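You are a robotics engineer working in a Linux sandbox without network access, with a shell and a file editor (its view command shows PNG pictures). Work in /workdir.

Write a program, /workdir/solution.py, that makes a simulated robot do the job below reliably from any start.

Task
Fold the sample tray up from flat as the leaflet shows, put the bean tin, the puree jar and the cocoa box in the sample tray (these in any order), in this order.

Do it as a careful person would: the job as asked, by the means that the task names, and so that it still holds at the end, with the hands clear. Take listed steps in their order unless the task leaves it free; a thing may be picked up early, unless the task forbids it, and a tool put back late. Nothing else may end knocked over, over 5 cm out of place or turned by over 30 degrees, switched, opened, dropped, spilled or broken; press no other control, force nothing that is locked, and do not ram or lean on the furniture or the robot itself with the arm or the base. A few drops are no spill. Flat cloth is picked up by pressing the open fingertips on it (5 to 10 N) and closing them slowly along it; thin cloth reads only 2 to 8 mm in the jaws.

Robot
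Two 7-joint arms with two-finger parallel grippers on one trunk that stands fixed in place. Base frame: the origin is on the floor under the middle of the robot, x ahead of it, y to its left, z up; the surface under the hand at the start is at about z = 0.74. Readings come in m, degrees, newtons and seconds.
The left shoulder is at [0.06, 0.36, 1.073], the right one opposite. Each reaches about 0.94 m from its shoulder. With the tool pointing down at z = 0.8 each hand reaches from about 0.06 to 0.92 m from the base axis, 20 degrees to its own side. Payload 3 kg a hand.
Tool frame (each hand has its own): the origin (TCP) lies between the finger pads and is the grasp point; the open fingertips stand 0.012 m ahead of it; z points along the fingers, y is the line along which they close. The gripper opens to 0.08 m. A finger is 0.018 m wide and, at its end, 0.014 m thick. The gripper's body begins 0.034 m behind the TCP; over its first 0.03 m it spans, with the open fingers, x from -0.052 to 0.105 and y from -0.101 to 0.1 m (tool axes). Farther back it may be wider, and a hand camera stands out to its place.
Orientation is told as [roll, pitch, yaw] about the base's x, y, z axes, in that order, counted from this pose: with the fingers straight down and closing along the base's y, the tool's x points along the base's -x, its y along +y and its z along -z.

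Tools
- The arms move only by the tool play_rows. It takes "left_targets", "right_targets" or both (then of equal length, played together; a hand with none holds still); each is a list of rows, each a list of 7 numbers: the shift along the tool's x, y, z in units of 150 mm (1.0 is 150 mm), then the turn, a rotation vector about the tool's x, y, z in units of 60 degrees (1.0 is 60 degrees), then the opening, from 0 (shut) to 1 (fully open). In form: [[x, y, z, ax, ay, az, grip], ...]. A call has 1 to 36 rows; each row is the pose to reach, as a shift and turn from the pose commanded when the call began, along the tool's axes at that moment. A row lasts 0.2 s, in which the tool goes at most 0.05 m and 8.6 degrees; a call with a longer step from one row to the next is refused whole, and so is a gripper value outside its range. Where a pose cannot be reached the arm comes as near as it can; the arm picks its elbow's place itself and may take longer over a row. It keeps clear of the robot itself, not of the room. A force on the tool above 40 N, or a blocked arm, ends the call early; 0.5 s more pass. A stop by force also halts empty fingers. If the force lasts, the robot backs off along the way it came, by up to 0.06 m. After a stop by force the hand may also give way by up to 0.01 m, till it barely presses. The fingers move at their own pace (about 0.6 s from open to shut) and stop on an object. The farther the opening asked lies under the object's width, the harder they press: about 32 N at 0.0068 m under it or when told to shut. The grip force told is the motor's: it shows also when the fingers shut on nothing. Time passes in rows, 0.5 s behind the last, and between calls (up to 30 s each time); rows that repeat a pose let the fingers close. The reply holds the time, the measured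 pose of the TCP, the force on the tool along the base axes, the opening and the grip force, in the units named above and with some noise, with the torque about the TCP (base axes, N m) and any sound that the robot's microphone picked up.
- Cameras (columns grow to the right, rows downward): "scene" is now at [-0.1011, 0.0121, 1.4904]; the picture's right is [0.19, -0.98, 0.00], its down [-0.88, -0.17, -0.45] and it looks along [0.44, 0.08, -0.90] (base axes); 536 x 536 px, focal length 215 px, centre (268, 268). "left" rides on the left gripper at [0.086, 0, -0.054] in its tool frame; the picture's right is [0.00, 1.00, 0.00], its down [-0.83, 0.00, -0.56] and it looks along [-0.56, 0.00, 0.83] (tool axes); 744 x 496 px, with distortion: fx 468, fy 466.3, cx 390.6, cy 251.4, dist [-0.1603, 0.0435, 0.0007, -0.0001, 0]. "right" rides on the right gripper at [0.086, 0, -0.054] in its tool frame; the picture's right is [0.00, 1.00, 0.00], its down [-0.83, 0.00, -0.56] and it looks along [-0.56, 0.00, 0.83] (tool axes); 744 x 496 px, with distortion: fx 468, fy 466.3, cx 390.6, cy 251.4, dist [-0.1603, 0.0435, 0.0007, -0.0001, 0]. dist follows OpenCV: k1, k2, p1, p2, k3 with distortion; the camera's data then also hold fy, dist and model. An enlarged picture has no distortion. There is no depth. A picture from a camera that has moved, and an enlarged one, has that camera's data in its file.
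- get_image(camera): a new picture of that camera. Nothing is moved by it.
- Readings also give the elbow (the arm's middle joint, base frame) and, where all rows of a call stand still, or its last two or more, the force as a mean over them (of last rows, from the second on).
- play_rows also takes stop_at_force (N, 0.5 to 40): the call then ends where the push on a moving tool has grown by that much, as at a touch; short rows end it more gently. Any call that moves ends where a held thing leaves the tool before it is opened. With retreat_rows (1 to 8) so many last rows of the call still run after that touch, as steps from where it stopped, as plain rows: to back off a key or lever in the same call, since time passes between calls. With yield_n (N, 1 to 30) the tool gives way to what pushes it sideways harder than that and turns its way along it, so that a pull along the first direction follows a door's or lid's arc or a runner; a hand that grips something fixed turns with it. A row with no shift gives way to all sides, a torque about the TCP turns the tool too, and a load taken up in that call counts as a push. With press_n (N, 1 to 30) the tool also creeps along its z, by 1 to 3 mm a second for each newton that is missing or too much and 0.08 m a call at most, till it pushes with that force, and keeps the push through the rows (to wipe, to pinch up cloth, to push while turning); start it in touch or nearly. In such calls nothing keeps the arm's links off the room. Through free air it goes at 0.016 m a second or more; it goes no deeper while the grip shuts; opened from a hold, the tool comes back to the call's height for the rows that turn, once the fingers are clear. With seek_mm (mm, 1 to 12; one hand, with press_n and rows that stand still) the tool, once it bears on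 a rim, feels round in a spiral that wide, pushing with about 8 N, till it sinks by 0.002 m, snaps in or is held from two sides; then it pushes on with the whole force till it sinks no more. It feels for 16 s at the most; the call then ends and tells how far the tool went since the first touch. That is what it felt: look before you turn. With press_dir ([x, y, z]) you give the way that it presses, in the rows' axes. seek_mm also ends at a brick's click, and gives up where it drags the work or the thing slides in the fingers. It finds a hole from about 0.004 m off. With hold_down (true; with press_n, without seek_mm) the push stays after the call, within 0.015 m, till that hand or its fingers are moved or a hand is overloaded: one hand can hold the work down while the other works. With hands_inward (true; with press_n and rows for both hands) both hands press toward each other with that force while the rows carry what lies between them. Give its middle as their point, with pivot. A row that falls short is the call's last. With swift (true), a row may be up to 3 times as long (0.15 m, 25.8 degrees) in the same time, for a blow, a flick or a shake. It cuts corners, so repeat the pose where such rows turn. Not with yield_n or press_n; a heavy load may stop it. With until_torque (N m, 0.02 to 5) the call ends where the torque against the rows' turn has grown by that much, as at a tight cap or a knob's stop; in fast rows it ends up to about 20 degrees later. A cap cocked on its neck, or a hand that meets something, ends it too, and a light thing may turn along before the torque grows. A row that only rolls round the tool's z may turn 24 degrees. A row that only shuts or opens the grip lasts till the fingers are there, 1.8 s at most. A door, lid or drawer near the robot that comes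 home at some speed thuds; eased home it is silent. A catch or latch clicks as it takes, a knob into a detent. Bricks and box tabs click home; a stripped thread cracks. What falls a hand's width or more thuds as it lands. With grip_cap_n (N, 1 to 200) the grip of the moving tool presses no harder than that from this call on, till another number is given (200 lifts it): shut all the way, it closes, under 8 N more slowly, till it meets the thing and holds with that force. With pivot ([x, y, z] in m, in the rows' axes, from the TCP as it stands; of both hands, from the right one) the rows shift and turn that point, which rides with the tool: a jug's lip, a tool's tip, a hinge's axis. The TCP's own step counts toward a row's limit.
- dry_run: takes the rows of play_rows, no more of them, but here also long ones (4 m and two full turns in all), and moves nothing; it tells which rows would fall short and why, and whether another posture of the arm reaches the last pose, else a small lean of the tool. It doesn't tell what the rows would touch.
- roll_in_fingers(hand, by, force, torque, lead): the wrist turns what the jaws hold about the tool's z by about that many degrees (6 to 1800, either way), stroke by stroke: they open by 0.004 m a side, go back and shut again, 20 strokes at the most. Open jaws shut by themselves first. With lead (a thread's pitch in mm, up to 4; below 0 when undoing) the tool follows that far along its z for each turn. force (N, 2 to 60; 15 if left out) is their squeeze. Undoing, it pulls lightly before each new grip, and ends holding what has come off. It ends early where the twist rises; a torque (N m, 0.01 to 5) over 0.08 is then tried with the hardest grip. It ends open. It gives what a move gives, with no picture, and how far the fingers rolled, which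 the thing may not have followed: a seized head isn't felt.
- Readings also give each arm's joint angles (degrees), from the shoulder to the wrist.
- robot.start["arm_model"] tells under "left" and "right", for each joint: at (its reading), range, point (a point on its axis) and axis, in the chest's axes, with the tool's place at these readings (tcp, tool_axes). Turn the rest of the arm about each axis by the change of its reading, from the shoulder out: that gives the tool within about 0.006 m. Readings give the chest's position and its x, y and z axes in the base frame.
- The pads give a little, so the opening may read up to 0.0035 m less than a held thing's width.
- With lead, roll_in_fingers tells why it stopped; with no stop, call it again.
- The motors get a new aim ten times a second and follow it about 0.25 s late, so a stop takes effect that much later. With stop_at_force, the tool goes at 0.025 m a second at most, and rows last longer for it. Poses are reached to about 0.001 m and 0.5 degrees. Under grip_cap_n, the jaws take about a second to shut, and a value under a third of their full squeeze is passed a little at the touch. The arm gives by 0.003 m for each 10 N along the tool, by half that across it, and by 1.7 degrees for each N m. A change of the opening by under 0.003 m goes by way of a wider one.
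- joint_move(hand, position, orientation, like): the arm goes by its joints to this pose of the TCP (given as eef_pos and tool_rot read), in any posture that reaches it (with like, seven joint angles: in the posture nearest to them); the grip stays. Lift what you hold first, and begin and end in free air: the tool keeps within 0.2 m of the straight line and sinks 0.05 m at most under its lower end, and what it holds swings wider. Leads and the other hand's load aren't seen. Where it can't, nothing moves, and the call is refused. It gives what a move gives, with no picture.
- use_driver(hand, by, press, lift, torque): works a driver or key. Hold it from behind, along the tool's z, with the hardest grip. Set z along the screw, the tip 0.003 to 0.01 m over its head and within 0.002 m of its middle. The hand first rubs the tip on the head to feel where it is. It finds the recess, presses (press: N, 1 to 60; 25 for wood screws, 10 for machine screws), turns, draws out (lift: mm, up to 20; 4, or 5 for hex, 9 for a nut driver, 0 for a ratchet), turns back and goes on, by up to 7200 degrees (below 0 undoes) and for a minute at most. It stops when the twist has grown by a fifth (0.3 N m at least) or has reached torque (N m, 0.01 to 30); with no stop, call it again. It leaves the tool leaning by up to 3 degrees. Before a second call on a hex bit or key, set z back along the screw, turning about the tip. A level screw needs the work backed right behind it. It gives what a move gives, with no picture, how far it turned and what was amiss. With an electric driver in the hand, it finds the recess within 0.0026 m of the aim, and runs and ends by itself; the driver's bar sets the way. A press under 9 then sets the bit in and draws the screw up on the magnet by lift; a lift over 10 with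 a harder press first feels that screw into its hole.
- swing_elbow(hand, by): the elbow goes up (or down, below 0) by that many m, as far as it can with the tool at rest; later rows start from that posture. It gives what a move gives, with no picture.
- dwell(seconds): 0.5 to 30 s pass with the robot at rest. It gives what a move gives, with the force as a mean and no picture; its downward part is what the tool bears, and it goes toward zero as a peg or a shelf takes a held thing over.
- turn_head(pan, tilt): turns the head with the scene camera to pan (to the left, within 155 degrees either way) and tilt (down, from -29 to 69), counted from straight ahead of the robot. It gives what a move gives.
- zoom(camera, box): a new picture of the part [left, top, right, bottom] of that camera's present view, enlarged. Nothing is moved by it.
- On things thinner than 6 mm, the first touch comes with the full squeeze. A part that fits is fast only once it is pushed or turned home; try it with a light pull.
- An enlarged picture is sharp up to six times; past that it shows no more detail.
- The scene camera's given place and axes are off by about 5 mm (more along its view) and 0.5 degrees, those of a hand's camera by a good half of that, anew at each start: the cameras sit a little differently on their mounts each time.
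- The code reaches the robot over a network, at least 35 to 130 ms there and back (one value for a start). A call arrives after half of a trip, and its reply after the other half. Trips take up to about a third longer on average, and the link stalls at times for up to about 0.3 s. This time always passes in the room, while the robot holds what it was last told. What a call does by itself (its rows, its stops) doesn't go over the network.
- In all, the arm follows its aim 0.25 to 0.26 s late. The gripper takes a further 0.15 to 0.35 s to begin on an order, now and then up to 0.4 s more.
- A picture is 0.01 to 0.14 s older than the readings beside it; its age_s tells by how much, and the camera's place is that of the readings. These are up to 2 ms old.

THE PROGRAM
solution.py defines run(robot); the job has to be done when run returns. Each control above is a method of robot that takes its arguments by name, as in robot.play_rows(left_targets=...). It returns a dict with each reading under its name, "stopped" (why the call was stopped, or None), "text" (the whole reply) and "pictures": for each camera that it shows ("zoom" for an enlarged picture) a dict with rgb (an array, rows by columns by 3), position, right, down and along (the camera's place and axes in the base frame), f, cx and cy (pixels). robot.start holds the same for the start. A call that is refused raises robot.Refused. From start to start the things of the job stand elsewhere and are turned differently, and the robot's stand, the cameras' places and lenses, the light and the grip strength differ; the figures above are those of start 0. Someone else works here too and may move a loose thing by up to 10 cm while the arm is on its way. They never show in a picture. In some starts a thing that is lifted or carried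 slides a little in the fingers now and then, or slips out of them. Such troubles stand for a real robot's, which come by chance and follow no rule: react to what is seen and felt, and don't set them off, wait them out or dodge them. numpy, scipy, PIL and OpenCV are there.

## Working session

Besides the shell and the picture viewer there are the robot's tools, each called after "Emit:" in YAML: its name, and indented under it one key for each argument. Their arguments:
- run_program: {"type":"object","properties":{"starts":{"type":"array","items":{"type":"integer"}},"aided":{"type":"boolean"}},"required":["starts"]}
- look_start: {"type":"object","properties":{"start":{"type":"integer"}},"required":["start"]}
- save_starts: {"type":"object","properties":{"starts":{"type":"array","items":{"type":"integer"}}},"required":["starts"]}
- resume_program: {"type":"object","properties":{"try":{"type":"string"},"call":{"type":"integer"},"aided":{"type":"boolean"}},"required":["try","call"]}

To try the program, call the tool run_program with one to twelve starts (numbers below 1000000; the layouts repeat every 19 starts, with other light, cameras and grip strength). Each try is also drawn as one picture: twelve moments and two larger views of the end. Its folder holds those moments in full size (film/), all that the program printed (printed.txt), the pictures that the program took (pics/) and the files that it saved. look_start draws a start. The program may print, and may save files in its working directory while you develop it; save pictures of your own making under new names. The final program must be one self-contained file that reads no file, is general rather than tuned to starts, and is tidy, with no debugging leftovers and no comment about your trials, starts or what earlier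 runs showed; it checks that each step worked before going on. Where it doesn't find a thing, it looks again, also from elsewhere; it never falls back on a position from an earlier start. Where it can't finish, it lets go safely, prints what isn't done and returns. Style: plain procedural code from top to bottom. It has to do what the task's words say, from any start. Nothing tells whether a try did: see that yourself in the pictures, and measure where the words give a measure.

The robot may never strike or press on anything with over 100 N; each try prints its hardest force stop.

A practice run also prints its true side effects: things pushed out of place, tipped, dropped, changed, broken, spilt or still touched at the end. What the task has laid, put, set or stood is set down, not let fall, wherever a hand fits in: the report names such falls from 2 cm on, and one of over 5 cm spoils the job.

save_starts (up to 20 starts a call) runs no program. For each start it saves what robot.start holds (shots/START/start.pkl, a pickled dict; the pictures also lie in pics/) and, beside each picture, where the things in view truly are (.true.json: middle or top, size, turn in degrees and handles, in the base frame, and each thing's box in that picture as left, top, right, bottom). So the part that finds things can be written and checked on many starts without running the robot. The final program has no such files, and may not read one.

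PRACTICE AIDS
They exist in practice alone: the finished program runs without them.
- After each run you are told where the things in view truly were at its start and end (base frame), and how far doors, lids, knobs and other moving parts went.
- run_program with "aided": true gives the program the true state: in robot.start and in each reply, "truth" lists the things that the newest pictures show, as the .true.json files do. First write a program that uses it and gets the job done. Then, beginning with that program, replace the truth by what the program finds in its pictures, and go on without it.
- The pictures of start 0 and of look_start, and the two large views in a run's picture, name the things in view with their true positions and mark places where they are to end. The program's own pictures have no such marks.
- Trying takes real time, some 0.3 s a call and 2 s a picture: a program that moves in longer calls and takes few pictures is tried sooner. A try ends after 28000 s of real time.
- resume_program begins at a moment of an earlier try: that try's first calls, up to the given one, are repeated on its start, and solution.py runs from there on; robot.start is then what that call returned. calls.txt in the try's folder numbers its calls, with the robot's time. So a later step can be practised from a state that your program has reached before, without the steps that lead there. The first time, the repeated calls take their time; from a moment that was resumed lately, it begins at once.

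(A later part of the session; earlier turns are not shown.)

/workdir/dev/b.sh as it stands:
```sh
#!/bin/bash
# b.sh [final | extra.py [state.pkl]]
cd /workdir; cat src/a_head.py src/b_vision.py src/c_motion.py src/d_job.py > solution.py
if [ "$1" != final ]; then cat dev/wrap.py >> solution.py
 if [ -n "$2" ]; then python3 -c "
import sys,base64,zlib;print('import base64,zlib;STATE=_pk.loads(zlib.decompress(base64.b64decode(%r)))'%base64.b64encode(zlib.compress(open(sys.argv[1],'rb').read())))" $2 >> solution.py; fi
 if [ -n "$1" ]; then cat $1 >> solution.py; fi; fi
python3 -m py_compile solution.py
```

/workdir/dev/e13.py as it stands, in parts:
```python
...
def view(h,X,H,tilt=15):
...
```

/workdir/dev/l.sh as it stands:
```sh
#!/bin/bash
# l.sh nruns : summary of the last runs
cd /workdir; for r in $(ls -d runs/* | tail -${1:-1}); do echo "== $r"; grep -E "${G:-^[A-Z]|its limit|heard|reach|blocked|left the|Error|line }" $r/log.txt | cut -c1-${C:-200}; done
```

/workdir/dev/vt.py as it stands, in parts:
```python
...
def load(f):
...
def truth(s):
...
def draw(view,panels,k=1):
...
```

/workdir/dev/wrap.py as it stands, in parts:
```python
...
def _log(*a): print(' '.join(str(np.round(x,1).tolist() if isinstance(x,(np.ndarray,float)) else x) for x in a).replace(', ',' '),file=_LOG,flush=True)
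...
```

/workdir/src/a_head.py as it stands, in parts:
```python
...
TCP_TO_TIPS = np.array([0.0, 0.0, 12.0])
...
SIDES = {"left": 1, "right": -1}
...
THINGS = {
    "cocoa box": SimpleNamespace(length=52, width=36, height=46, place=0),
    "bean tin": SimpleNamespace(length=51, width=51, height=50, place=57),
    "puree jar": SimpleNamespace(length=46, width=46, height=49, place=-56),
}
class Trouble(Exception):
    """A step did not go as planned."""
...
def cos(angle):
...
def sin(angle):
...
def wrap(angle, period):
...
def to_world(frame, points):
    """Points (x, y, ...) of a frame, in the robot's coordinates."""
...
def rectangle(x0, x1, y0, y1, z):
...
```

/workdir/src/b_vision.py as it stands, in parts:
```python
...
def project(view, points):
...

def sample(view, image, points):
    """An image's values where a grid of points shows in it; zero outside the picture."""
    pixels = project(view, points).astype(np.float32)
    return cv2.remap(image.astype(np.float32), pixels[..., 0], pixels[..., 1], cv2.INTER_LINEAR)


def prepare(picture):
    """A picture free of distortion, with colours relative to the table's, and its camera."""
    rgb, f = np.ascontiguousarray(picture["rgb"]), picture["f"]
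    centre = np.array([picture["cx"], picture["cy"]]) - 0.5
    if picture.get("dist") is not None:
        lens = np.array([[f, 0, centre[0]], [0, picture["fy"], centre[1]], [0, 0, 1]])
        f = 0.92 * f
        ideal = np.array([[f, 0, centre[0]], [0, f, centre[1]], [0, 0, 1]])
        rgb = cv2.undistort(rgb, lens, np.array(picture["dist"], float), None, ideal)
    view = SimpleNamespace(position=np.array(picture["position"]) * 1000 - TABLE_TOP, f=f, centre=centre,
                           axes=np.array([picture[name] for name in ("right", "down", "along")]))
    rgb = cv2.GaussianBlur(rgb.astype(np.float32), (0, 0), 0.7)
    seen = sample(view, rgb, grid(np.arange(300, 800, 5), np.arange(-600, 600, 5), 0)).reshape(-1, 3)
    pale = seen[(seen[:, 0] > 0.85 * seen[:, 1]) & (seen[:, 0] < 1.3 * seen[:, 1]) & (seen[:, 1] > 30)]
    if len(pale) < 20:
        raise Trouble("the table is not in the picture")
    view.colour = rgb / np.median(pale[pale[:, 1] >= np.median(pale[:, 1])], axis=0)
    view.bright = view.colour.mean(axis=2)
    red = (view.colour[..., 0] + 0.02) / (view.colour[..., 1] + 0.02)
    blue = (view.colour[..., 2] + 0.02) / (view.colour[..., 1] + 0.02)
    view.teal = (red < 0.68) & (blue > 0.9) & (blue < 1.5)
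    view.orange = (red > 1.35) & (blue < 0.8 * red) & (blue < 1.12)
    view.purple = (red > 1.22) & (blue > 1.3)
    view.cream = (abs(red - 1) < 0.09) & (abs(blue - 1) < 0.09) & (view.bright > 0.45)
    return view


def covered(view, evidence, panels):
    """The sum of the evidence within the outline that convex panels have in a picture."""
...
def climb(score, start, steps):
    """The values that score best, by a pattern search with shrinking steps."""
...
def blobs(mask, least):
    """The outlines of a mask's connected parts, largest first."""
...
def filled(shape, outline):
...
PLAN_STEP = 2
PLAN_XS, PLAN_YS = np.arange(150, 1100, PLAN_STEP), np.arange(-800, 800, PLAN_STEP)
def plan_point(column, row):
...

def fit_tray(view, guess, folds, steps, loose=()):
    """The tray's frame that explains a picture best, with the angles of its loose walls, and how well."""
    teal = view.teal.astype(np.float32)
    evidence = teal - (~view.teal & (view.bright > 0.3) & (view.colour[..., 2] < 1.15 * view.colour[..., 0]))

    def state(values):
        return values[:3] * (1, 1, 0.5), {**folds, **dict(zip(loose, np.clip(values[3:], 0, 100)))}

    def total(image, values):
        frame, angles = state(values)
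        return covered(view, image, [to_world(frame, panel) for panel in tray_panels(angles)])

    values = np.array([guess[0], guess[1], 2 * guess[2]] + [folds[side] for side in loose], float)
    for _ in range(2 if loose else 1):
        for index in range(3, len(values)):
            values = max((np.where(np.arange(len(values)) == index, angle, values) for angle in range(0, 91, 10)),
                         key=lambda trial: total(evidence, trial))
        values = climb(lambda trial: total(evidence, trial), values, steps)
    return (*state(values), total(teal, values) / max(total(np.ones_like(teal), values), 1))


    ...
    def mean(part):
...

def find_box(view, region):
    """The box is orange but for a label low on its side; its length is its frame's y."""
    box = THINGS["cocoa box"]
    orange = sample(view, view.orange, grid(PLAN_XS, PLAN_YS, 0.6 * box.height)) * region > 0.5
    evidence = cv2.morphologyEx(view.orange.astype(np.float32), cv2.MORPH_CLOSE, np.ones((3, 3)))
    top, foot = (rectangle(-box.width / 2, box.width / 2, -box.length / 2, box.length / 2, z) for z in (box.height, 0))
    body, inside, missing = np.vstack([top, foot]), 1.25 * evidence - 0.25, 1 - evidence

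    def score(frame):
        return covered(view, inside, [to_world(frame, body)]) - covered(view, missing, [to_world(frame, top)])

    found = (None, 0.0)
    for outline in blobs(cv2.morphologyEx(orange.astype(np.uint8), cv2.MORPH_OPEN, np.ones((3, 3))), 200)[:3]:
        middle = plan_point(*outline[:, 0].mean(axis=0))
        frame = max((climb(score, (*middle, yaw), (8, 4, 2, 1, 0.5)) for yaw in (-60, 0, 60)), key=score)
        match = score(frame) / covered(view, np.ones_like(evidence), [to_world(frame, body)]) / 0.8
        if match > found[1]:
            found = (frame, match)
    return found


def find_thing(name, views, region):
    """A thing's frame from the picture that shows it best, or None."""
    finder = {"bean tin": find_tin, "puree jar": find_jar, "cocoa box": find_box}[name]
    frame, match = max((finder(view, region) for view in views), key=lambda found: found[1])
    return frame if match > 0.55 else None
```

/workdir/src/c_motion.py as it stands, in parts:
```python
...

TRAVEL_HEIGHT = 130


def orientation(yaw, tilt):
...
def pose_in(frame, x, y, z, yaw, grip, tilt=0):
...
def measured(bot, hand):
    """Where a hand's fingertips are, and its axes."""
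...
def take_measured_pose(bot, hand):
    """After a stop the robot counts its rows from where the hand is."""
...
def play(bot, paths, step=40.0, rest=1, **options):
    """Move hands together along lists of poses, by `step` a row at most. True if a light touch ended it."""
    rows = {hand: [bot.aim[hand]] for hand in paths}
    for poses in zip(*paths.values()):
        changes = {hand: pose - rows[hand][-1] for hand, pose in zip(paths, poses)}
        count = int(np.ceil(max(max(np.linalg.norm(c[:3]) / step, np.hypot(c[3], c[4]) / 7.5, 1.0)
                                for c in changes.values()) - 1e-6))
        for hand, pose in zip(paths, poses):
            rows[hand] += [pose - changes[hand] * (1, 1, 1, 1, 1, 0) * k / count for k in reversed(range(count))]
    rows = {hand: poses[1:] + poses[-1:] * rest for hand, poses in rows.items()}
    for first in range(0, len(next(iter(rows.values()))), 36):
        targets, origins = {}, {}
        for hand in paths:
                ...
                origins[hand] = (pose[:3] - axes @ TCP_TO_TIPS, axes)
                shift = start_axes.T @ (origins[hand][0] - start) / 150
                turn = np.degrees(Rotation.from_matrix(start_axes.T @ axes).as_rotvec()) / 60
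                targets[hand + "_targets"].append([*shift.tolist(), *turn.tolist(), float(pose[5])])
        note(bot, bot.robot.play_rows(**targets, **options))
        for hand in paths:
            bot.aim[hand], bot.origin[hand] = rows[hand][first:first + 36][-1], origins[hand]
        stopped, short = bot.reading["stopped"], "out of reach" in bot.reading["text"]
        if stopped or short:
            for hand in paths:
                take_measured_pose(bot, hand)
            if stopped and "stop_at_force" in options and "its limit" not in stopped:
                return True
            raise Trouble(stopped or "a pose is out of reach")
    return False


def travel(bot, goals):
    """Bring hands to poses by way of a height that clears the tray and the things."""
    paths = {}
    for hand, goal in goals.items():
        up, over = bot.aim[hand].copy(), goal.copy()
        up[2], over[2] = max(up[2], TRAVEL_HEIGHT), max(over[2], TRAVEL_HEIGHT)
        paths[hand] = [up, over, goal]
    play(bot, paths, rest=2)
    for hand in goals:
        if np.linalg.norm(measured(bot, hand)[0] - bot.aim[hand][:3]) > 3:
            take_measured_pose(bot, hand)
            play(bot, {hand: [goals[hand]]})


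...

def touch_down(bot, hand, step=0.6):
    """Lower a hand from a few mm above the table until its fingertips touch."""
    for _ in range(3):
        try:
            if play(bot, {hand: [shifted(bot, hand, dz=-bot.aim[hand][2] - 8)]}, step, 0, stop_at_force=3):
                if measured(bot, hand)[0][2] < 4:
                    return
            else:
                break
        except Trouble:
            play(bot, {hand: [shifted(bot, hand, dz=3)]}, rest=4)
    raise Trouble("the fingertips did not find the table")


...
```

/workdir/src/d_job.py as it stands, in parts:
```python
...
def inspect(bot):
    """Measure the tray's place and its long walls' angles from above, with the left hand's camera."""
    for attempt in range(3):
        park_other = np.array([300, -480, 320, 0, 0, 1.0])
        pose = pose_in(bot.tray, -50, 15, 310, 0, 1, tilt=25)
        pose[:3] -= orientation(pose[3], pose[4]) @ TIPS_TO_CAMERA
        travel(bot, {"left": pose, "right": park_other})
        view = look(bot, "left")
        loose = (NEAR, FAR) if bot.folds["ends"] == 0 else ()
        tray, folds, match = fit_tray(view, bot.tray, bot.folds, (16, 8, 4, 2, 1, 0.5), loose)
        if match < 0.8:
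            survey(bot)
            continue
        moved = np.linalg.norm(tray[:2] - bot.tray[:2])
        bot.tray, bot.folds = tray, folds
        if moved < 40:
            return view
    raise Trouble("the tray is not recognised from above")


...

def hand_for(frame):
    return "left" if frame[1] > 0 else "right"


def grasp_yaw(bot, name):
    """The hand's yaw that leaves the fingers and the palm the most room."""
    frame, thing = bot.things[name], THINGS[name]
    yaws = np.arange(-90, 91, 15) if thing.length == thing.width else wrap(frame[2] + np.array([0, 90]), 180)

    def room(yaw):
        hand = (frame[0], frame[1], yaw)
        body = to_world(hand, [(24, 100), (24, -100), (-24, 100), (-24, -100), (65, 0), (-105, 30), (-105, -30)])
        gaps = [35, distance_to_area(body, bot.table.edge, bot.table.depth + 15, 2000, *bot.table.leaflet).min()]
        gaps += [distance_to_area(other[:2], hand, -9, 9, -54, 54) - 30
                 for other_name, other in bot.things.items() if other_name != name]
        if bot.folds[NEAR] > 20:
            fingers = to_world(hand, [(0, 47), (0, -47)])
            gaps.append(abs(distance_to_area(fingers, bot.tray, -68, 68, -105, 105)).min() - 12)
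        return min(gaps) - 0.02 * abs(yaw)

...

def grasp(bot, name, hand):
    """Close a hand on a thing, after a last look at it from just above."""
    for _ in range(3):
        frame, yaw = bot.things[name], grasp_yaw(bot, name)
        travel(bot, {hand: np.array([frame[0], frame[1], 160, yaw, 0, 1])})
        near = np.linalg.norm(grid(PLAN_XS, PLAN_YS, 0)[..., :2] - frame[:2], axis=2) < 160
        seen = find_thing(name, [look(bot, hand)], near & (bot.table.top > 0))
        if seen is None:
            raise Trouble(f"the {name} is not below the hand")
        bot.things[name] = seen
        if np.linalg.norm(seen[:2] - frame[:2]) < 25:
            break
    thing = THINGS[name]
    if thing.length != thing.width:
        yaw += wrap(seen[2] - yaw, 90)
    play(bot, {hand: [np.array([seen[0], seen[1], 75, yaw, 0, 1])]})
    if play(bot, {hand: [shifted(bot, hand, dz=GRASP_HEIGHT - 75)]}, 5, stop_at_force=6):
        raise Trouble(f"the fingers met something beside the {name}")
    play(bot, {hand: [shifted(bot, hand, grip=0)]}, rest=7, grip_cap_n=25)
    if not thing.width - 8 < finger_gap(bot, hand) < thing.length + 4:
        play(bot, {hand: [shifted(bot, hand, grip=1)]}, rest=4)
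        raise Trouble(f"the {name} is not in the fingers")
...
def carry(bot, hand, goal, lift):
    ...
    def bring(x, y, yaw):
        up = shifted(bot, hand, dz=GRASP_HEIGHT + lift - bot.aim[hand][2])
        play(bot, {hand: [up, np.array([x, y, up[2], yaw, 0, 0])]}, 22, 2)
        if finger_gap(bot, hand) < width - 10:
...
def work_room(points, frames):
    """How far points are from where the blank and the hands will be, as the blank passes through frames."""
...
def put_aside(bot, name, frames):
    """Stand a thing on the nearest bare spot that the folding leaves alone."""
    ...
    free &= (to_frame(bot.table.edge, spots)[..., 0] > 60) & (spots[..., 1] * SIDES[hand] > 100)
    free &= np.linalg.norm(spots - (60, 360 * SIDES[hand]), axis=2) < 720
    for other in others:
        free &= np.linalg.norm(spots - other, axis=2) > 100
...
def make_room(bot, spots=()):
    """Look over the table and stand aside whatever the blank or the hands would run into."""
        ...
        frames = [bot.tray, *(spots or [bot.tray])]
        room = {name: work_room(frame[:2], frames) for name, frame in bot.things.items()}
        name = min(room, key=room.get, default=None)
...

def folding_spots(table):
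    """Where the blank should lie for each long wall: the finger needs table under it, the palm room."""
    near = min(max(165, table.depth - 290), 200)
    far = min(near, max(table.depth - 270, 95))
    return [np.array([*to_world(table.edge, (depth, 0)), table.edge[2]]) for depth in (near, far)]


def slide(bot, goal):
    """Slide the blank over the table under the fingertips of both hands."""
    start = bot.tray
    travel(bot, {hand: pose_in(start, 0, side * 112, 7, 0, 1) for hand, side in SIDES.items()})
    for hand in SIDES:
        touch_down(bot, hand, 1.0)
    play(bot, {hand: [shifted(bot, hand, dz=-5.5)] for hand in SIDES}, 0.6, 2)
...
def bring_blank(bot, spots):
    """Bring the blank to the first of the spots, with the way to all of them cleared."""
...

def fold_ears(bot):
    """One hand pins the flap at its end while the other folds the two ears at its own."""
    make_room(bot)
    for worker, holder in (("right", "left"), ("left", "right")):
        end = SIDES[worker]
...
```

Emit:
run_program:
  starts: [19]
  aided: true

```text
start 19: the program ran to its end; ended at 67 s after 62 calls; force stops 0; side effects: none; picture: runs/038_start19/film.png
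truly, at the start (base frame, m): sample tray middle [0.496, 0.041, 0.741], turned 84.0 degrees; bean tin middle [0.476, 0.354, 0.765], turned 27.0 degrees; sample tray inside top [0.492, 0.041, 0.742], turned 84.0 degrees; puree jar middle [0.576, -0.257, 0.764], turned 158.0 degrees; cocoa box middle [0.36, -0.274, 0.763], turned -75.0 degrees; sample tray left inner wall middle [0.474, -0.154, 0.741], turned to 0.0 degrees (shut 90.0, open 0.0); sample tray left wall top middle [0.478, -0.123, 0.741], turned to 0.0 degrees (shut 90.0, open 0.0); sample tray right inner wall middle [0.517, 0.235, 0.741], turned to 0.0 degrees (shut 90.0, open 0.0); sample tray left outer wall middle [0.481, -0.093, 0.741], turned to 0.0 degrees (shut 90.0, open 0.0); sample tray right wall top middle [0.514, 0.205, 0.741], turned to 0.0 degrees (shut 90.0, open 0.0); sample tray right front ear middle [0.602, 0.163, 0.741], turned to 0.0 degrees (shut 90.0, open 0.0); sample tray right outer wall middle [0.51, 0.175, 0.741], turned to 0.0 degrees (shut 90.0, open 0.0); sample tray left front ear middle [0.574, -0.101, 0.741], turned to 0.0 degrees (shut 90.0, open 0.0); sample tray left back ear middle [0.389, -0.081, 0.741], turned to 0.0 degrees (shut 90.0, open 0.0); sample tray right back ear middle [0.418, 0.183, 0.741], turned to 0.0 degrees (shut 90.0, open 0.0); sample tray front wall middle [0.59, 0.031, 0.741], turned to 0.0 degrees (shut 90.0, open 0.0)
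truly, at the end (base frame, m): sample tray middle [0.496, 0.041, 0.741], turned 84.0 degrees; bean tin middle [0.476, 0.354, 0.765], turned 27.0 degrees; sample tray inside top [0.492, 0.041, 0.742], turned 84.0 degrees; puree jar middle [0.576, -0.257, 0.764], turned 158.0 degrees; cocoa box middle [0.36, -0.274, 0.763], turned -75.0 degrees
truly, parts that move: sample tray left inner wall turns from 90 (shut) to 0 (open) degrees: 0 at the start, 0 to 0 on the way, 0 at the end; sample tray left wall top turns from 90 (shut) to 0 (open) degrees: 0 at the start, 0 to 0 on the way, 0 at the end; sample tray right inner wall turns from 90 (shut) to 0 (open) degrees: 0 at the start, 0 to 0 on the way, 0 at the end; sample tray left outer wall turns from 90 (shut) to 0 (open) degrees: 0 at the start, 0 to 0 on the way, 0 at the end; sample tray right wall top turns from 90 (shut) to 0 (open) degrees: 0 at the start, 0 to 0 on the way, 0 at the end; sample tray right front ear turns from 90 (shut) to 0 (open) degrees: 0 at the start, 0 to 0 on the way, 0 at the end; sample tray right outer wall turns from 90 (shut) to 0 (open) degrees: 0 at the start, 0 to 0 on the way, 0 at the end; sample tray left front ear turns from 90 (shut) to 0 (open) degrees: 0 at the start, 0 to 0 on the way, 0 at the end
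Standing the cocoa box aside: the cocoa box is not below the hand.
Standing the cocoa box aside: the cocoa box is not below the hand.
Standing the cocoa box aside: the cocoa box is not below the hand.
Standing the cocoa box aside: the cocoa box is not below the hand.
Standing the cocoa box aside: the cocoa box is not below the hand.
Standing the cocoa box aside: the cocoa box is not below the hand.
Standing the cocoa box aside: the cocoa box is not below the hand.
Standing the cocoa box aside: the cocoa box is not below the hand.
Stopped: the things could not be cleared from the work area.
```

```bash
cd /workdir; dev/l.sh
```

```text
== runs/038_start19
SURVEY 6 [492.5 41.9 -6.5] box [346 -267 -72] e-14,7,-86 tin [474 356 0] e-2,2 jar [572 -255 0] e-4,2 edge [246.9 0.0 0.3] 428.4
SURVEY 10 [492.5 41.9 -6.5] box [346 -267 -72] e-14,7,-86 tin [474 356 0] e-2,2 jar [572 -254 0] e-4,3 edge [246.9 0.0 0.3] 428.4
RAISE grasp the cocoa box is not below the hand
SURVEY 17 [492.4 41.8 -6.5] box [346 -267 -72] e-14,7,-86 tin [474 356 0] e-2,2 jar [572 -255 0] e-4,2 edge [246.9 0.0 0.3] 428.4
RAISE grasp the cocoa box is not below the hand
SURVEY 24 [492.4 41.9 -6.5] box [346 -267 -72] e-14,7,-86 tin [474 356 0] e-2,2 jar [572 -255 0] e-4,2 edge [246.9 0.0 0.3] 428.4
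RAISE grasp the cocoa box is not below the hand
SURVEY 31 [492.5 41.9 -6.5] box [346 -267 -71] e-14,7,-86 tin [474 356 0] e-2,2 jar [572 -254 0] e-4,3 edge [246.9 0.0 0.3] 428.4
RAISE grasp the cocoa box is not below the hand
SURVEY 38 [491.5 41.9 -6.5] box [346 -267 -72] e-14,7,-86 tin [474 356 0] e-2,2 jar [572 -255 0] e-4,2 edge [246.9 0.0 0.3] 428.4
RAISE grasp the cocoa box is not below the hand
SURVEY 45 [492.5 41.9 -6.5] box [346 -267 -73] e-14,7,-88 tin [474 356 0] e-2,2 jar [572 -255 0] e-4,2 edge [246.9 0.0 0.3] 428.4
RAISE grasp the cocoa box is not below the hand
SURVEY 52 [492.4 41.9 -6.5] box [346 -267 -71] e-14,7,-86 tin [474 356 0] e-2,2 jar [572 -255 0] e-4,2 edge [246.9 0.0 0.3] 428.4
RAISE grasp the cocoa box is not below the hand
SURVEY 59 [492.5 41.9 -6.5] box [346 -267 -72] e-14,7,-86 tin [474 356 0] e-2,2 jar [572 -255 0] e-4,2 edge [246.9 0.0 0.3] 428.4
RAISE grasp the cocoa box is not below the hand
END 62 cpu 12.5
```

```bash
cd /workdir; ls runs/038_start19/pics | head -24 | grep png | tr '\n' ' '; cat > /tmp/t2.py <<'E'
exec(open('/workdir/dev/vt.py').read())
T=truth(0);out=[]
fs=sorted(glob.glob('/workdir/runs/038_start19/pics/*.png'))
for f in [[f for f in fs if 'zoom' in f][2],[f for f in fs if 'right' in f and '000' not in f][0]]:
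    v=prepare(load(f));fr,m=find_box(v,np.ones((len(PLAN_XS),len(PLAN_YS))));print(f,fr,m)
    c=project(v,np.array([360,-274,25.]));h=int(60*v.f/np.linalg.norm(v.position-[360,-274,25]));k=250/h
    pan=[to_world(fr,rectangle(-18,18,-26,26,z)) for z in(0,46)] if fr is not None else []
    im=draw(v,pan,k);c=(c*k).astype(int);sl=np.s_[max(c[1]-250,0):max(c[1]-250,0)+500,c[0]-250:c[0]+250]
    mk=cv2.resize(v.orange.astype('u1')*255,None,fx=k,fy=k)
    out+=[im[sl],cv2.cvtColor(mk[sl],8)]
cv2.imwrite('/tmp/a.png',np.hstack(out))
E
python3 /tmp/t2.py
```

```text
000_left.png 000_right.png 000_scene.png 003_scene.png 004_zoom.png 005_zoom.png 006_zoom.png 007_scene.png 008_zoom.png 009_zoom.png 010_zoom.png 012_right.png /workdir/runs/038_start19/pics/006_zoom.png [ 354.76470588 -270.10784314   15.        ] 0.6486263350196739
/workdir/runs/038_start19/pics/012_right.png [ 362.625      -274.14583333   15.5       ] 0.4896174440215949
```

View /tmp/a.png

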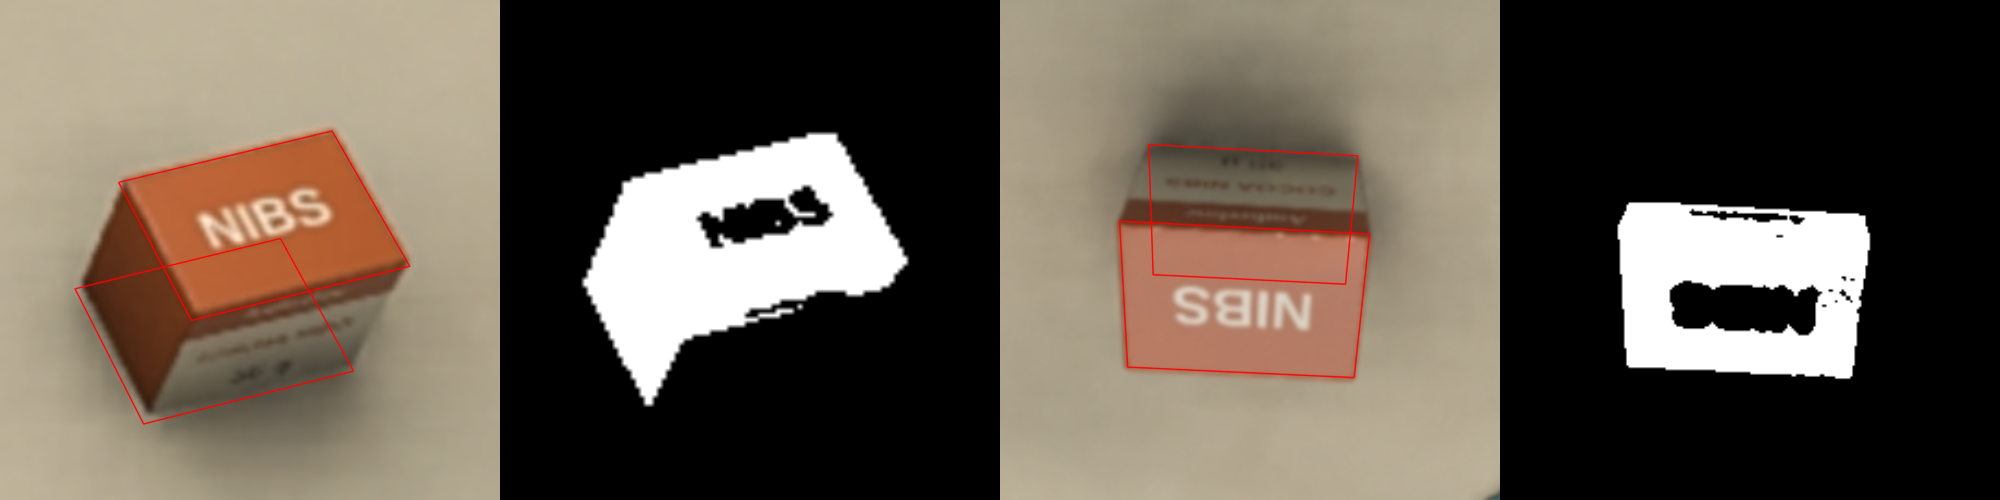

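```bash
cd /workdir; python3 - <<'E'
s=open('src/b_vision.py').read()
s=s.replace("view.orange = (red > 1.35) & (blue < 0.8 * red) & (blue < 1.12)","view.orange = (red > 1.2) & (red - 1 > 0.7 * (1 - blue)) & (blue < 1.15)")
a=s.index('def find_box');b=s.index('def find_thing')
s=s[:a]+'''def find_box(view, region):
    """The box is orange but for its lettering and a label low on its side; its length is its frame's y."""
    box = THINGS["cocoa box"]
    top, foot = (rectangle(-box.width / 2, box.width / 2, -box.length / 2, box.length / 2, z) for z in (box.height, 0))
    found = (None, 0.0)
    for outline in blobs(cv2.morphologyEx(view.orange.astype(np.uint8), cv2.MORPH_OPEN, np.ones((5, 5))), 150):
        hull = filled(view.orange.shape, cv2.convexHull(outline)).astype(np.float32)
        middle = unproject(view, outline[:, 0].mean(axis=0), 0.7 * box.height)
        area = hull.sum() * (np.linalg.norm(middle - view.position) / view.f) ** 2
        if not (within(region, middle) and 1000 < area < 8000):
            continue
        ones, inside, missing = np.ones_like(hull), 1.2 * hull - 0.2, 1 - hull

        def score(frame):
            return (covered(view, inside, [to_world(frame, np.vstack([top, foot]))])
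                    - covered(view, missing, [to_world(frame, top)]))

        frame = max((climb(score, (*middle[:2], yaw), (8, 4, 2, 1, 0.5)) for yaw in (-60, 0, 60)), key=score)
        lid, body = [to_world(frame, top)], [to_world(frame, np.vstack([top, foot]))]
        match = min(covered(view, hull, lid) / max(covered(view, ones, lid), 1), covered(view, hull, body) / hull.sum())
        if in_picture(view, body[0]) and match ** 2 > found[1]:
            found = (frame, match ** 2)
    return found


'''+s[b:]
s=s.replace('''def sample(view''','''def unproject(view, pixel, z):
    ray = np.append((pixel - view.centre) / view.f, 1) @ view.axes
    return view.position + ray * (z - view.position[2]) / min(ray[2], -1e-3)


def in_picture(view, points):
    pixels = project(view, points)
    return bool((pixels > 0).all() and (pixels < view.bright.shape[::-1]).all())


def sample(view''')
s=s.replace('''def fit_tray(''','''def within(region, point):
    row, column = np.round((point[:2] - plan_point(0, 0)) / PLAN_STEP).astype(int)
    return 0 <= row < region.shape[0] and 0 <= column < region.shape[1] and bool(region[row, column])


def fit_tray(''')
open('src/b_vision.py','w').write(s)
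E
python3 /tmp/t2.py; dev/b.sh
```

```text
/workdir/runs/038_start19/pics/006_zoom.png [ 355.51093367 -270.85707809   14.        ] 0.9792525433143636
/workdir/runs/038_start19/pics/012_right.png [ 363.57972687 -273.84929158   15.5       ] 0.95932335
```

Emit:
run_program:
  starts: [19]
  aided: true

```text
start 19: the program ran to its end; ended at 30 s after 21 calls; force stops 0; side effects: none; picture: runs/039_start19/film.png
truly, at the start (base frame, m): sample tray middle [0.496, 0.041, 0.741], turned 84.0 degrees; bean tin middle [0.476, 0.354, 0.765], turned 27.0 degrees; sample tray inside top [0.492, 0.041, 0.742], turned 84.0 degrees; puree jar middle [0.576, -0.257, 0.764], turned 158.0 degrees; cocoa box middle [0.36, -0.274, 0.763], turned -75.0 degrees; sample tray left inner wall middle [0.474, -0.154, 0.741], turned to 0.0 degrees (shut 90.0, open 0.0); sample tray left wall top middle [0.478, -0.123, 0.741], turned to 0.0 degrees (shut 90.0, open 0.0); sample tray right inner wall middle [0.517, 0.235, 0.741], turned to 0.0 degrees (shut 90.0, open 0.0); sample tray left outer wall middle [0.481, -0.093, 0.741], turned to 0.0 degrees (shut 90.0, open 0.0); sample tray right wall top middle [0.514, 0.205, 0.741], turned to 0.0 degrees (shut 90.0, open 0.0); sample tray right front ear middle [0.602, 0.163, 0.741], turned to 0.0 degrees (shut 90.0, open 0.0); sample tray right outer wall middle [0.51, 0.175, 0.741], turned to 0.0 degrees (shut 90.0, open 0.0); sample tray left front ear middle [0.574, -0.101, 0.741], turned to 0.0 degrees (shut 90.0, open 0.0); sample tray left back ear middle [0.389, -0.081, 0.741], turned to 0.0 degrees (shut 90.0, open 0.0); sample tray right back ear middle [0.418, 0.183, 0.741], turned to 0.0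 degrees (shut 90.0, open 0.0); sample tray front wall middle [0.59, 0.031, 0.741], turned to 0.0 degrees (shut 90.0, open 0.0)
truly, at the end (base frame, m): sample tray middle [0.496, 0.041, 0.741], turned 84.0 degrees; bean tin middle [0.476, 0.354, 0.765], turned 27.0 degrees; sample tray inside top [0.492, 0.041, 0.742], turned 84.0 degrees; puree jar middle [0.576, -0.257, 0.764], turned 158.0 degrees; cocoa box middle [0.307, -0.301, 0.763], turned -75.0 degrees; sample tray left inner wall middle [0.474, -0.154, 0.741], turned to 0.0 degrees (shut 90.0, open 0.0); sample tray left back ear middle [0.389, -0.081, 0.741], turned to 0.0 degrees (shut 90.0, open 0.0); sample tray left wall top middle [0.478, -0.123, 0.741], turned to 0.0 degrees (shut 90.0, open 0.0); sample tray left outer wall middle [0.481, -0.093, 0.741], turned to 0.0 degrees (shut 90.0, open 0.0); sample tray left front ear middle [0.574, -0.101, 0.741], turned to 0.0 degrees (shut 90.0, open 0.0); sample tray back wall middle [0.402, 0.051, 0.741], turned to 0.0 degrees (shut 90.0, open 0.0)
truly, parts that move: sample tray left inner wall turns from 90 (shut) to 0 (open) degrees: 0 at the start, 0 to 0 on the way, 0 at the end; sample tray left wall top turns from 90 (shut) to 0 (open) degrees: 0 at the start, 0 to 0 on the way, 0 at the end; sample tray right inner wall turns from 90 (shut) to 0 (open) degrees: 0 at the start, 0 to 0 on the way, 0 at the end; sample tray left outer wall turns from 90 (shut) to 0 (open) degrees: 0 at the start, 0 to 0 on the way, 0 at the end; sample tray right wall top turns from 90 (shut) to 0 (open) degrees: 0 at the start, 0 to 0 on the way, 0 at the end; sample tray right front ear turns from 90 (shut) to 0 (open) degrees: 0 at the start, 0 to 0 on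 the way, 0 at the end; sample tray right outer wall turns from 90 (shut) to 0 (open) degrees: 0 at the start, 0 to 0 on the way, 0 at the end; sample tray left front ear turns from 90 (shut) to 0 (open) degrees: 0 at the start, 0 to 0 on the way, 0 at the end
Stopped: a pose is out of reach.
```

```bash
cd /workdir; dev/l.sh
```

```text
== runs/039_start19
SURVEY 6 [492.6 42.9 -6.6] box [356 -271 16] e-4,3,1 tin [474 356 0] e-2,2 jar [572 -254 0] e-4,3 edge [246.6 0.0 -0.2] 429.7
SURVEY 10 [492.6 43.0 -6.6] box [356 -271 16] e-4,3,1 tin [474 356 0] e-2,2 jar [572 -254 0] e-4,3 edge [246.6 0.0 -0.2] 429.7
GRASP 15 box [363 -274 16] e3,1,0 right yaw 15.5 gap 50.8
#17 set_down<bring r [-141.7 -362.2 19.9] F [-0.7 -0.7 -0.8] g50.8 stopped in row 10 (right hand): F changed by as much as was asked; the commanded pose now lies on the row's line as far along as the 
DONE carry 19 None
#20 travel<park r [-140.1 -361.8 118.7] F [1.0 0.4 0.3] g68.9 right hand out of reach approached as far as the arm can: row 2 (row 2: joint 4 at its end (1 is at the shoulder); short by 0.011 m and 0.
RAISE survey a pose is out of reach
#21 travel<park r [-139.6 -366.2 134.6] F [-0.1 -0.3 -0.3] g79.6 right hand out of reach approached as far as the arm can: row 2 (row 2: the arm would meet the robot's body; short by 0.031 m and 2.0 d
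CRASH Traceback (most recent call last):
  File "solution.py" line 968 in run
  File "solution.py" line 917 in run
  File "solution.py" line 436 in park
  File "solution.py" line 424 in travel
  File "solution.py" line 413 in play
    raise Trouble(stopped or "a pose is out of reach")
<run_path>.Trouble: a pose is out of reach
END 21 cpu 2.7
```

```bash
cd /workdir; grep '^#17' runs/039_start19/log.txt; cat > dev/x1.py <<'E'
def main(robot):
    bot = SimpleNamespace(robot=robot, reading=robot.start, aim={}, origin={}, clicks=0, head=None,table=None, tray=np.zeros(3), things={}, packed=[])
    for hand in SIDES:
        bot.aim[hand] = np.array([0, 0, 0, 0, 0, 1.0]);take_measured_pose(bot, hand)
    play(bot,{'left':[np.array([450,450,300,0,0,1.])],'right':[np.array([480,-360,200,0,0,1.])]})
    import re
    def dry(poses):
        st,A=bot.origin['right'];rows=[]
        for p in poses:
            ax=orientation(p[3],p[4]);rows.append([*(A.T@(np.array(p[:3])-ax@TCP_TO_TIPS-st)/150).tolist(),*(np.degrees(Rotation.from_matrix(A.T@ax).as_rotvec())/60).tolist(),1.])
        return robot._r.dry_run(right_targets=rows)['text']
    first=True
    for yaw,tilt in((0,0),(90,0),(-90,0),(0,20)):
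      for z in(0,20,75,130,180,250,320):
        o=[]
        for az in(-30,0,30,55):
            ds=np.arange(400,120,-10)
            t=dry([(60+d*cos(az),-360+d*sin(az),z,yaw,tilt) for d in ds])
            if first:_log(t[:900]);first=False
            m=re.search(r'row (\d+): ([^;]*)',t)
            o.append('%d(%s)'%(ds[int(m.group(1))-1],m.group(2)[:7] if 'body' not in m.group(2) else 'body') if m else '-')
        _log('IN',yaw,tilt,z,*o)
    for yaw,tilt in((0,0),(0,-20)):
      for z in(0,75,160,250):
        o=[]
        for az in(0,30):
            ds=np.arange(650,950,10)
            t=dry([(60+d*cos(az),-360+d*sin(az),z,yaw,tilt) for d in ds]);m=re.search(r'row (\d+): ([^;]*)',t)
            o.append('%d'%ds[int(m.group(1))-1] if m else '-')
        _log('OUT',yaw,tilt,z,*o)
    play(bot,{'right':[np.array([480,-420,8,0,0,1.])]});touch_down(bot,'right');_log(bot.reading['stopped'])
E
dev/b.sh dev/x1.py
```

```text
#17 set_down<bring r [-141.7 -362.2 19.9] F [-0.7 -0.7 -0.8] g50.8 stopped in row 10 (right hand): F changed by as much as was asked; the commanded pose now lies on the row's line as far along as the tool got t24
```

Emit:
run_program:
  starts: [13]
  aided: true

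```text
start 13: the program ran to its end; ended at 20 s after 131 calls; force stops 0; side effects: none; picture: runs/040_start13/film.png
truly, at the start (base frame, m): sample tray middle [0.695, 0.114, 0.741], turned -122.0 degrees; bean tin middle [0.614, 0.408, 0.765], turned 163.0 degrees; sample tray inside top [0.699, 0.112, 0.742], turned -122.0 degrees; puree jar middle [0.714, -0.269, 0.764], turned 4.0 degrees; cocoa box middle [0.623, -0.42, 0.763], turned 169.0 degrees; sample tray left front ear middle [0.687, 0.276, 0.741], turned to 0.0 degrees (shut 90.0, open 0.0); sample tray front wall middle [0.615, 0.164, 0.741], turned to 0.0 degrees (shut 90.0, open 0.0); sample tray left outer wall middle [0.766, 0.228, 0.741], turned to 0.0 degrees (shut 90.0, open 0.0); sample tray left wall top middle [0.783, 0.254, 0.741], turned to 0.0 degrees (shut 90.0, open 0.0); sample tray right inner wall middle [0.591, -0.052, 0.741], turned to 0.0 degrees (shut 90.0, open 0.0); sample tray left inner wall middle [0.799, 0.28, 0.741], turned to 0.0 degrees (shut 90.0, open 0.0); sample tray right wall top middle [0.607, -0.027, 0.741], turned to 0.0 degrees (shut 90.0, open 0.0); sample tray right outer wall middle [0.624, 0.0, 0.741], turned to 0.0 degrees (shut 90.0, open 0.0); sample tray left back ear middle [0.844, 0.177, 0.741], turned to 0.0 degrees (shut 90.0, open 0.0); sample tray right back ear middle [0.704, -0.048, 0.741], turned to 0.0 degrees (shut 90.0, open 0.0); sample tray right front ear middle [0.546, 0.05, 0.741], turned to 0.0 degrees (shut 90.0, open 0.0)
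truly, at the end (base frame, m): sample tray middle [0.695, 0.114, 0.741], turned -122.0 degrees; bean tin middle [0.614, 0.408, 0.765], turned 163.0 degrees; sample tray inside top [0.699, 0.112, 0.742], turned -122.0 degrees; puree jar middle [0.714, -0.269, 0.764], turned 4.0 degrees; sample tray right inner wall middle [0.591, -0.052, 0.741], turned to 0.0 degrees (shut 90.0, open 0.0); sample tray right wall top middle [0.607, -0.027, 0.741], turned to 0.0 degrees (shut 90.0, open 0.0); sample tray left front ear middle [0.687, 0.276, 0.741], turned to 0.0 degrees (shut 90.0, open 0.0); sample tray right back ear middle [0.704, -0.048, 0.741], turned to 0.0 degrees (shut 90.0, open 0.0); sample tray right outer wall middle [0.624, 0.0, 0.741], turned to 0.0 degrees (shut 90.0, open 0.0)
truly, parts that move: sample tray left front ear turns from 90 (shut) to 0 (open) degrees: 0 at the start, 0 to 0 on the way, 0 at the end; sample tray front wall turns from 90 (shut) to 0 (open) degrees: 0 at the start, 0 to 0 on the way, 0 at the end; sample tray left outer wall turns from 90 (shut) to 0 (open) degrees: 0 at the start, 0 to 0 on the way, 0 at the end; sample tray left wall top turns from 90 (shut) to 0 (open) degrees: 0 at the start, 0 to 0 on the way, 0 at the end; sample tray right inner wall turns from 90 (shut) to 0 (open) degrees: 0 at the start, 0 to 0 on the way, 0 at the end; sample tray left inner wall turns from 90 (shut) to 0 (open) degrees: 0 at the start, 0 to 0 on the way, 0 at the end; sample tray right wall top turns from 90 (shut) to 0 (open) degrees: 0 at the start, 0 to 0 on the way, 0 at the end; sample tray right outer wall turns from 90 (shut) to 0 (open) degrees: 0 at the start, 0 to 0 on the way, 0 at the end
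```

```bash
cd /workdir; G=. C=900 dev/l.sh
```

```text
== runs/040_start13
#1 main l [448.1 448.5 297.9] F [0.2 0.6 0.2] g80.0 r [481.9 -357.9 201.4] F [0.0 0.5 0.1] g80.2 t2
right hand would fall short: row 24 25 26 27 28 (row 24: the arm would meet the robot's body; short by 0.013 m and 0.0 degrees; no clear posture reaches the last pose from here)
IN 0 0 0 170(body) 200(joint 4) 190(body) 190(body)
IN 0 0 20 170(body) 200(body) 180(body) 180(body)
IN 0 0 75 250(joint 4) 250(joint 4) 250(joint 4) 250(joint 4)
IN 0 0 130 250(joint 4) 250(joint 4) 250(joint 4) 250(joint 4)
IN 0 0 180 250(body) 250(body) 240(joint 2) 240(joint 2)
IN 0 0 250 200(joint 2) 210(body) 210(body) 200(joint 2)
IN 0 0 320 130(body) 130(body) 130(body) -
IN 90 0 0 170(body) 190(body) 180(body) 270(body)
IN 90 0 20 170(body) 190(body) 180(body) 170(body)
IN 90 0 75 250(joint 4) 250(joint 4) 250(joint 4) 250(joint 4)
IN 90 0 130 250(joint 2) 250(joint 2) 250(joint 4) 250(joint 4)
IN 90 0 180 250(body) 250(body) 240(joint 2) 240(joint 2)
IN 90 0 250 200(joint 2) 210(body) 200(body) 200(joint 2)
IN 90 0 320 130(body) 150(body) - 130(body)
IN -90 0 0 180(body) 200(joint 4) 200(joint 4) 270(body)
IN -90 0 20 170(body) 190(body) 200(joint 4) 150(body)
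IN -90 0 75 250(joint 4) 250(joint 4) 250(joint 4) 250(joint 4)
IN -90 0 130 250(joint 2) 250(joint 2) 250(joint 4) 250(joint 4)
IN -90 0 180 250(body) 240(joint 2) 240(joint 2) 240(joint 2)
IN -90 0 250 200(joint 2) 200(joint 2) 200(body) 200(joint 2)
IN -90 0 320 130(body) 140(body) 150(body) 150(body)
IN 0 20 0 150(body) 160(body) 160(body) 180(body)
IN 0 20 20 160(joint 4) 150(joint 4) 160(joint 4) 170(joint 4)
IN 0 20 75 180(joint 4) 170(joint 4) 180(joint 4) 200(joint 4)
IN 0 20 130 190(body) 170(joint 2) 170(joint 2) 190(joint 2)
IN 0 20 180 170(joint 2) 160(body) 170(body) 180(body)
IN 0 20 250 150(body) 140(body) 150(body) 160(body)
IN 0 20 320 - - - -
OUT 0 0 0 810 810
OUT 0 0 75 810 810
OUT 0 0 160 810 810
OUT 0 0 250 800 800
OUT 0 -20 0 870 860
OUT 0 -20 75 880 870
OUT 0 -20 160 880 880
OUT 0 -20 250 880 870
#2 main r [481.1 -419.5 7.6] F [-0.2 0.0 -0.1] g80.2 t16
#3 touch_down<main r [479.8 -419.9 0.3] F [0.7 -0.1 -1.1] g80.2 stopped in row 16 (right hand): F changed by as much as was asked; the commanded pose now lies on the row's line as far along as the tool got t20
stopped in row 16 (right hand): the force on the tool changed by as much as was asked; the commanded pose now lies on the row's line as far along as the tool got
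END 3 cpu 0.7
```

```bash
cd /workdir; python3 - <<'E'
s=open('src/c_motion.py').read()
s=s.replace('''TRAVEL_HEIGHT = 130
''','''TRAVEL_HEIGHT = 120
SHOULDERS = {hand: np.array([60.0, side * 360.0]) for hand, side in SIDES.items()}
PARKED = {hand: np.array([360, side * 480, 320, 0, 0, 1.0]) for hand, side in SIDES.items()}
# With the fingers straight down, a hand works between these distances from its shoulder.
NEAREST, FARTHEST = 275, 780
''')
s=s.replace('''        if stopped or short:
            for hand in paths:
                take_measured_pose(bot, hand)
            if stopped and "stop_at_force" in options and "its limit" not in stopped:
                return True
            raise Trouble(stopped or "a pose is out of reach")
''','''        if stopped and "as much as was asked" in stopped:
            for hand in paths:
                bot.aim[hand][2] = measured(bot, hand)[0][2]
                bot.origin[hand] = (bot.aim[hand][:3] - origins[hand][1] @ TCP_TO_TIPS, origins[hand][1])
            return True
        if stopped or short:
            for hand in paths:
                take_measured_pose(bot, hand)
            raise Trouble(stopped or "a pose is out of reach")
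''')
s=s.replace('''by `step` a row at most. True if a light touch ended it."""''','''by `step` a row at most.

    A straight descent may be given stop_at_force; the result tells whether a touch ended it.
    """''')
a=s.index('def travel');b=s.index('def touch_down')
s=s[:a]+'''def detour(hand, start, goal):
    """A pose on the way from start to goal that keeps the hand far enough from its shoulder."""
    way = np.linspace(start, goal, 13)[2:-2]
    distances = np.linalg.norm(way[:, :2] - SHOULDERS[hand], axis=1)
    pose, distance = way[distances.argmin()], distances.min()
    if distance < NEAREST + 10:
        pose[:2] = SHOULDERS[hand] + (pose[:2] - SHOULDERS[hand]) * (NEAREST + 35) / distance
    pose[5] = goal[5]
    return pose


def travel(bot, goals):
    """Bring hands to poses by way of a height that clears the tray and the things."""
    paths = {}
    for hand, goal in goals.items():
        up, over = bot.aim[hand].copy(), goal.copy()
        up[2], over[2] = max(up[2], TRAVEL_HEIGHT), max(over[2], TRAVEL_HEIGHT)
        paths[hand] = [up, detour(hand, up, over), over, goal]
    play(bot, paths, rest=3)
    for hand in goals:
        if np.linalg.norm(measured(bot, hand)[0] - bot.aim[hand][:3]) > 3:
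            take_measured_pose(bot, hand)
            play(bot, {hand: [goals[hand]]})


def park(bot):
    """Both hands high and to the sides, out of the head camera's way."""
    goals = {hand: pose for hand, pose in PARKED.items() if np.linalg.norm(pose - bot.aim[hand]) > 10}
    if goals:
        travel(bot, goals)


'''+s[b:]
open('src/c_motion.py','w').write(s)

s=open('src/d_job.py').read()
s=s.replace('''        park_other = np.array([300, -480, 320, 0, 0, 1.0])
''','').replace('park_other','PARKED["right"]').replace("for attempt in range(3):\n        pose","for _ in range(3):\n        pose")
a=s.index('def hand_for');b=s.index('    def room(yaw)')
s=s[:a]+'''def hand_for(frame):
    return "left" if frame[1] > 0 else "right"


def lean_for(frame):
    """How far a hand has to lean, back or forward, to reach a place."""
    distance = np.linalg.norm(frame[:2] - SHOULDERS[hand_for(frame)])
    return 20 if distance < NEAREST else -15 if distance > FARTHEST else 0


def grasp_yaw(bot, name):
    """The hand's yaw that leaves the fingers and the palm the most room."""
    frame, thing = bot.things[name], THINGS[name]
    yaws = np.arange(-90, 91, 15) if thing.length == thing.width else wrap(frame[2] + np.array([0, 90]), 180)
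    if lean_for(frame):
        outward = frame[:2] - SHOULDERS[hand_for(frame)]
        yaws = yaws[abs(yaws - np.degrees(np.arctan2(outward[1], outward[0]))) <= 45]

'''+s[b:]
s=s.replace("np.array([frame[0], frame[1], 160, yaw, 0, 1])","np.array([frame[0], frame[1], 160, yaw, lean_for(frame), 1])")
s=s.replace("if np.linalg.norm(seen[:2] - frame[:2]) < 25:\n            break","if np.linalg.norm(seen[:2] - frame[:2]) < 25:\n            break")
s=s.replace('''    play(bot, {hand: [np.array([seen[0], seen[1], 75, yaw, 0, 1])]})''','''    lean = bot.aim[hand][4]
    play(bot, {hand: [pose_in((seen[0], seen[1], yaw), -12 * sin(lean), 0, 75, 0, 1, lean)]})''')
s=s.replace('''        play(bot, {hand: [up, np.array([x, y, up[2], yaw, 0, 0])]}, 22, 2)''','''        over = np.array([x, y, up[2], yaw, up[4], 0])
        play(bot, {hand: [up, detour(hand, up, over), over] if lift > 50 else [up, over]}, 22, 2)''')
s=s.replace('''    free &= np.linalg.norm(spots - (60, 360 * SIDES[hand]), axis=2) < 720
''','''    reach = np.linalg.norm(spots - SHOULDERS[hand], axis=2)
    free &= (reach > NEAREST + 35) & (reach < FARTHEST - 50)
''')
s=s.replace('''room = {name: work_room(frame[:2], frames) for name, frame in bot.things.items()}''','''room = {name: work_room(frame[:2], frames) for name, frame in bot.things.items()}''')
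a=s.index('def folding_spots');b=s.index('def slide')
s=s[:a]+'''def folding_spots(table):
    """Where the blank should lie for the near wall, for the far wall, and for the ears and ends.

    The finger needs table under it at the near wall, and the palm room before the leaflet at the
    far one; at the ends the hands must not come too close to their shoulders.
    """
    near = np.clip(table.depth - 290, 165, 200)
    far = np.clip(table.depth - 265, 95, near)
    ends = max(far, 352 - table.edge[0])
    return [np.array([*to_world(table.edge, (depth, 0)), table.edge[2]]) for depth in (near, far, ends)]


'''+s[b:]
s=s.replace('''    make_room(bot)
    for worker''','''    for worker''')
s=s.replace('''        fold_ears(bot)
''','''        bring_blank(bot, spots[2:])
        fold_ears(bot)
''')
s=s.replace('''        try:
            grasp(bot, name, hand)
            yaw =''','''        try:
            if lean_for(bot.things[name]):
                put_aside(bot, name, [bot.tray, bot.tray])
                continue
            grasp(bot, name, hand)
            yaw =''')
open('src/d_job.py','w').write(s)
E
dev/b.sh
```

```text
(no output)
```

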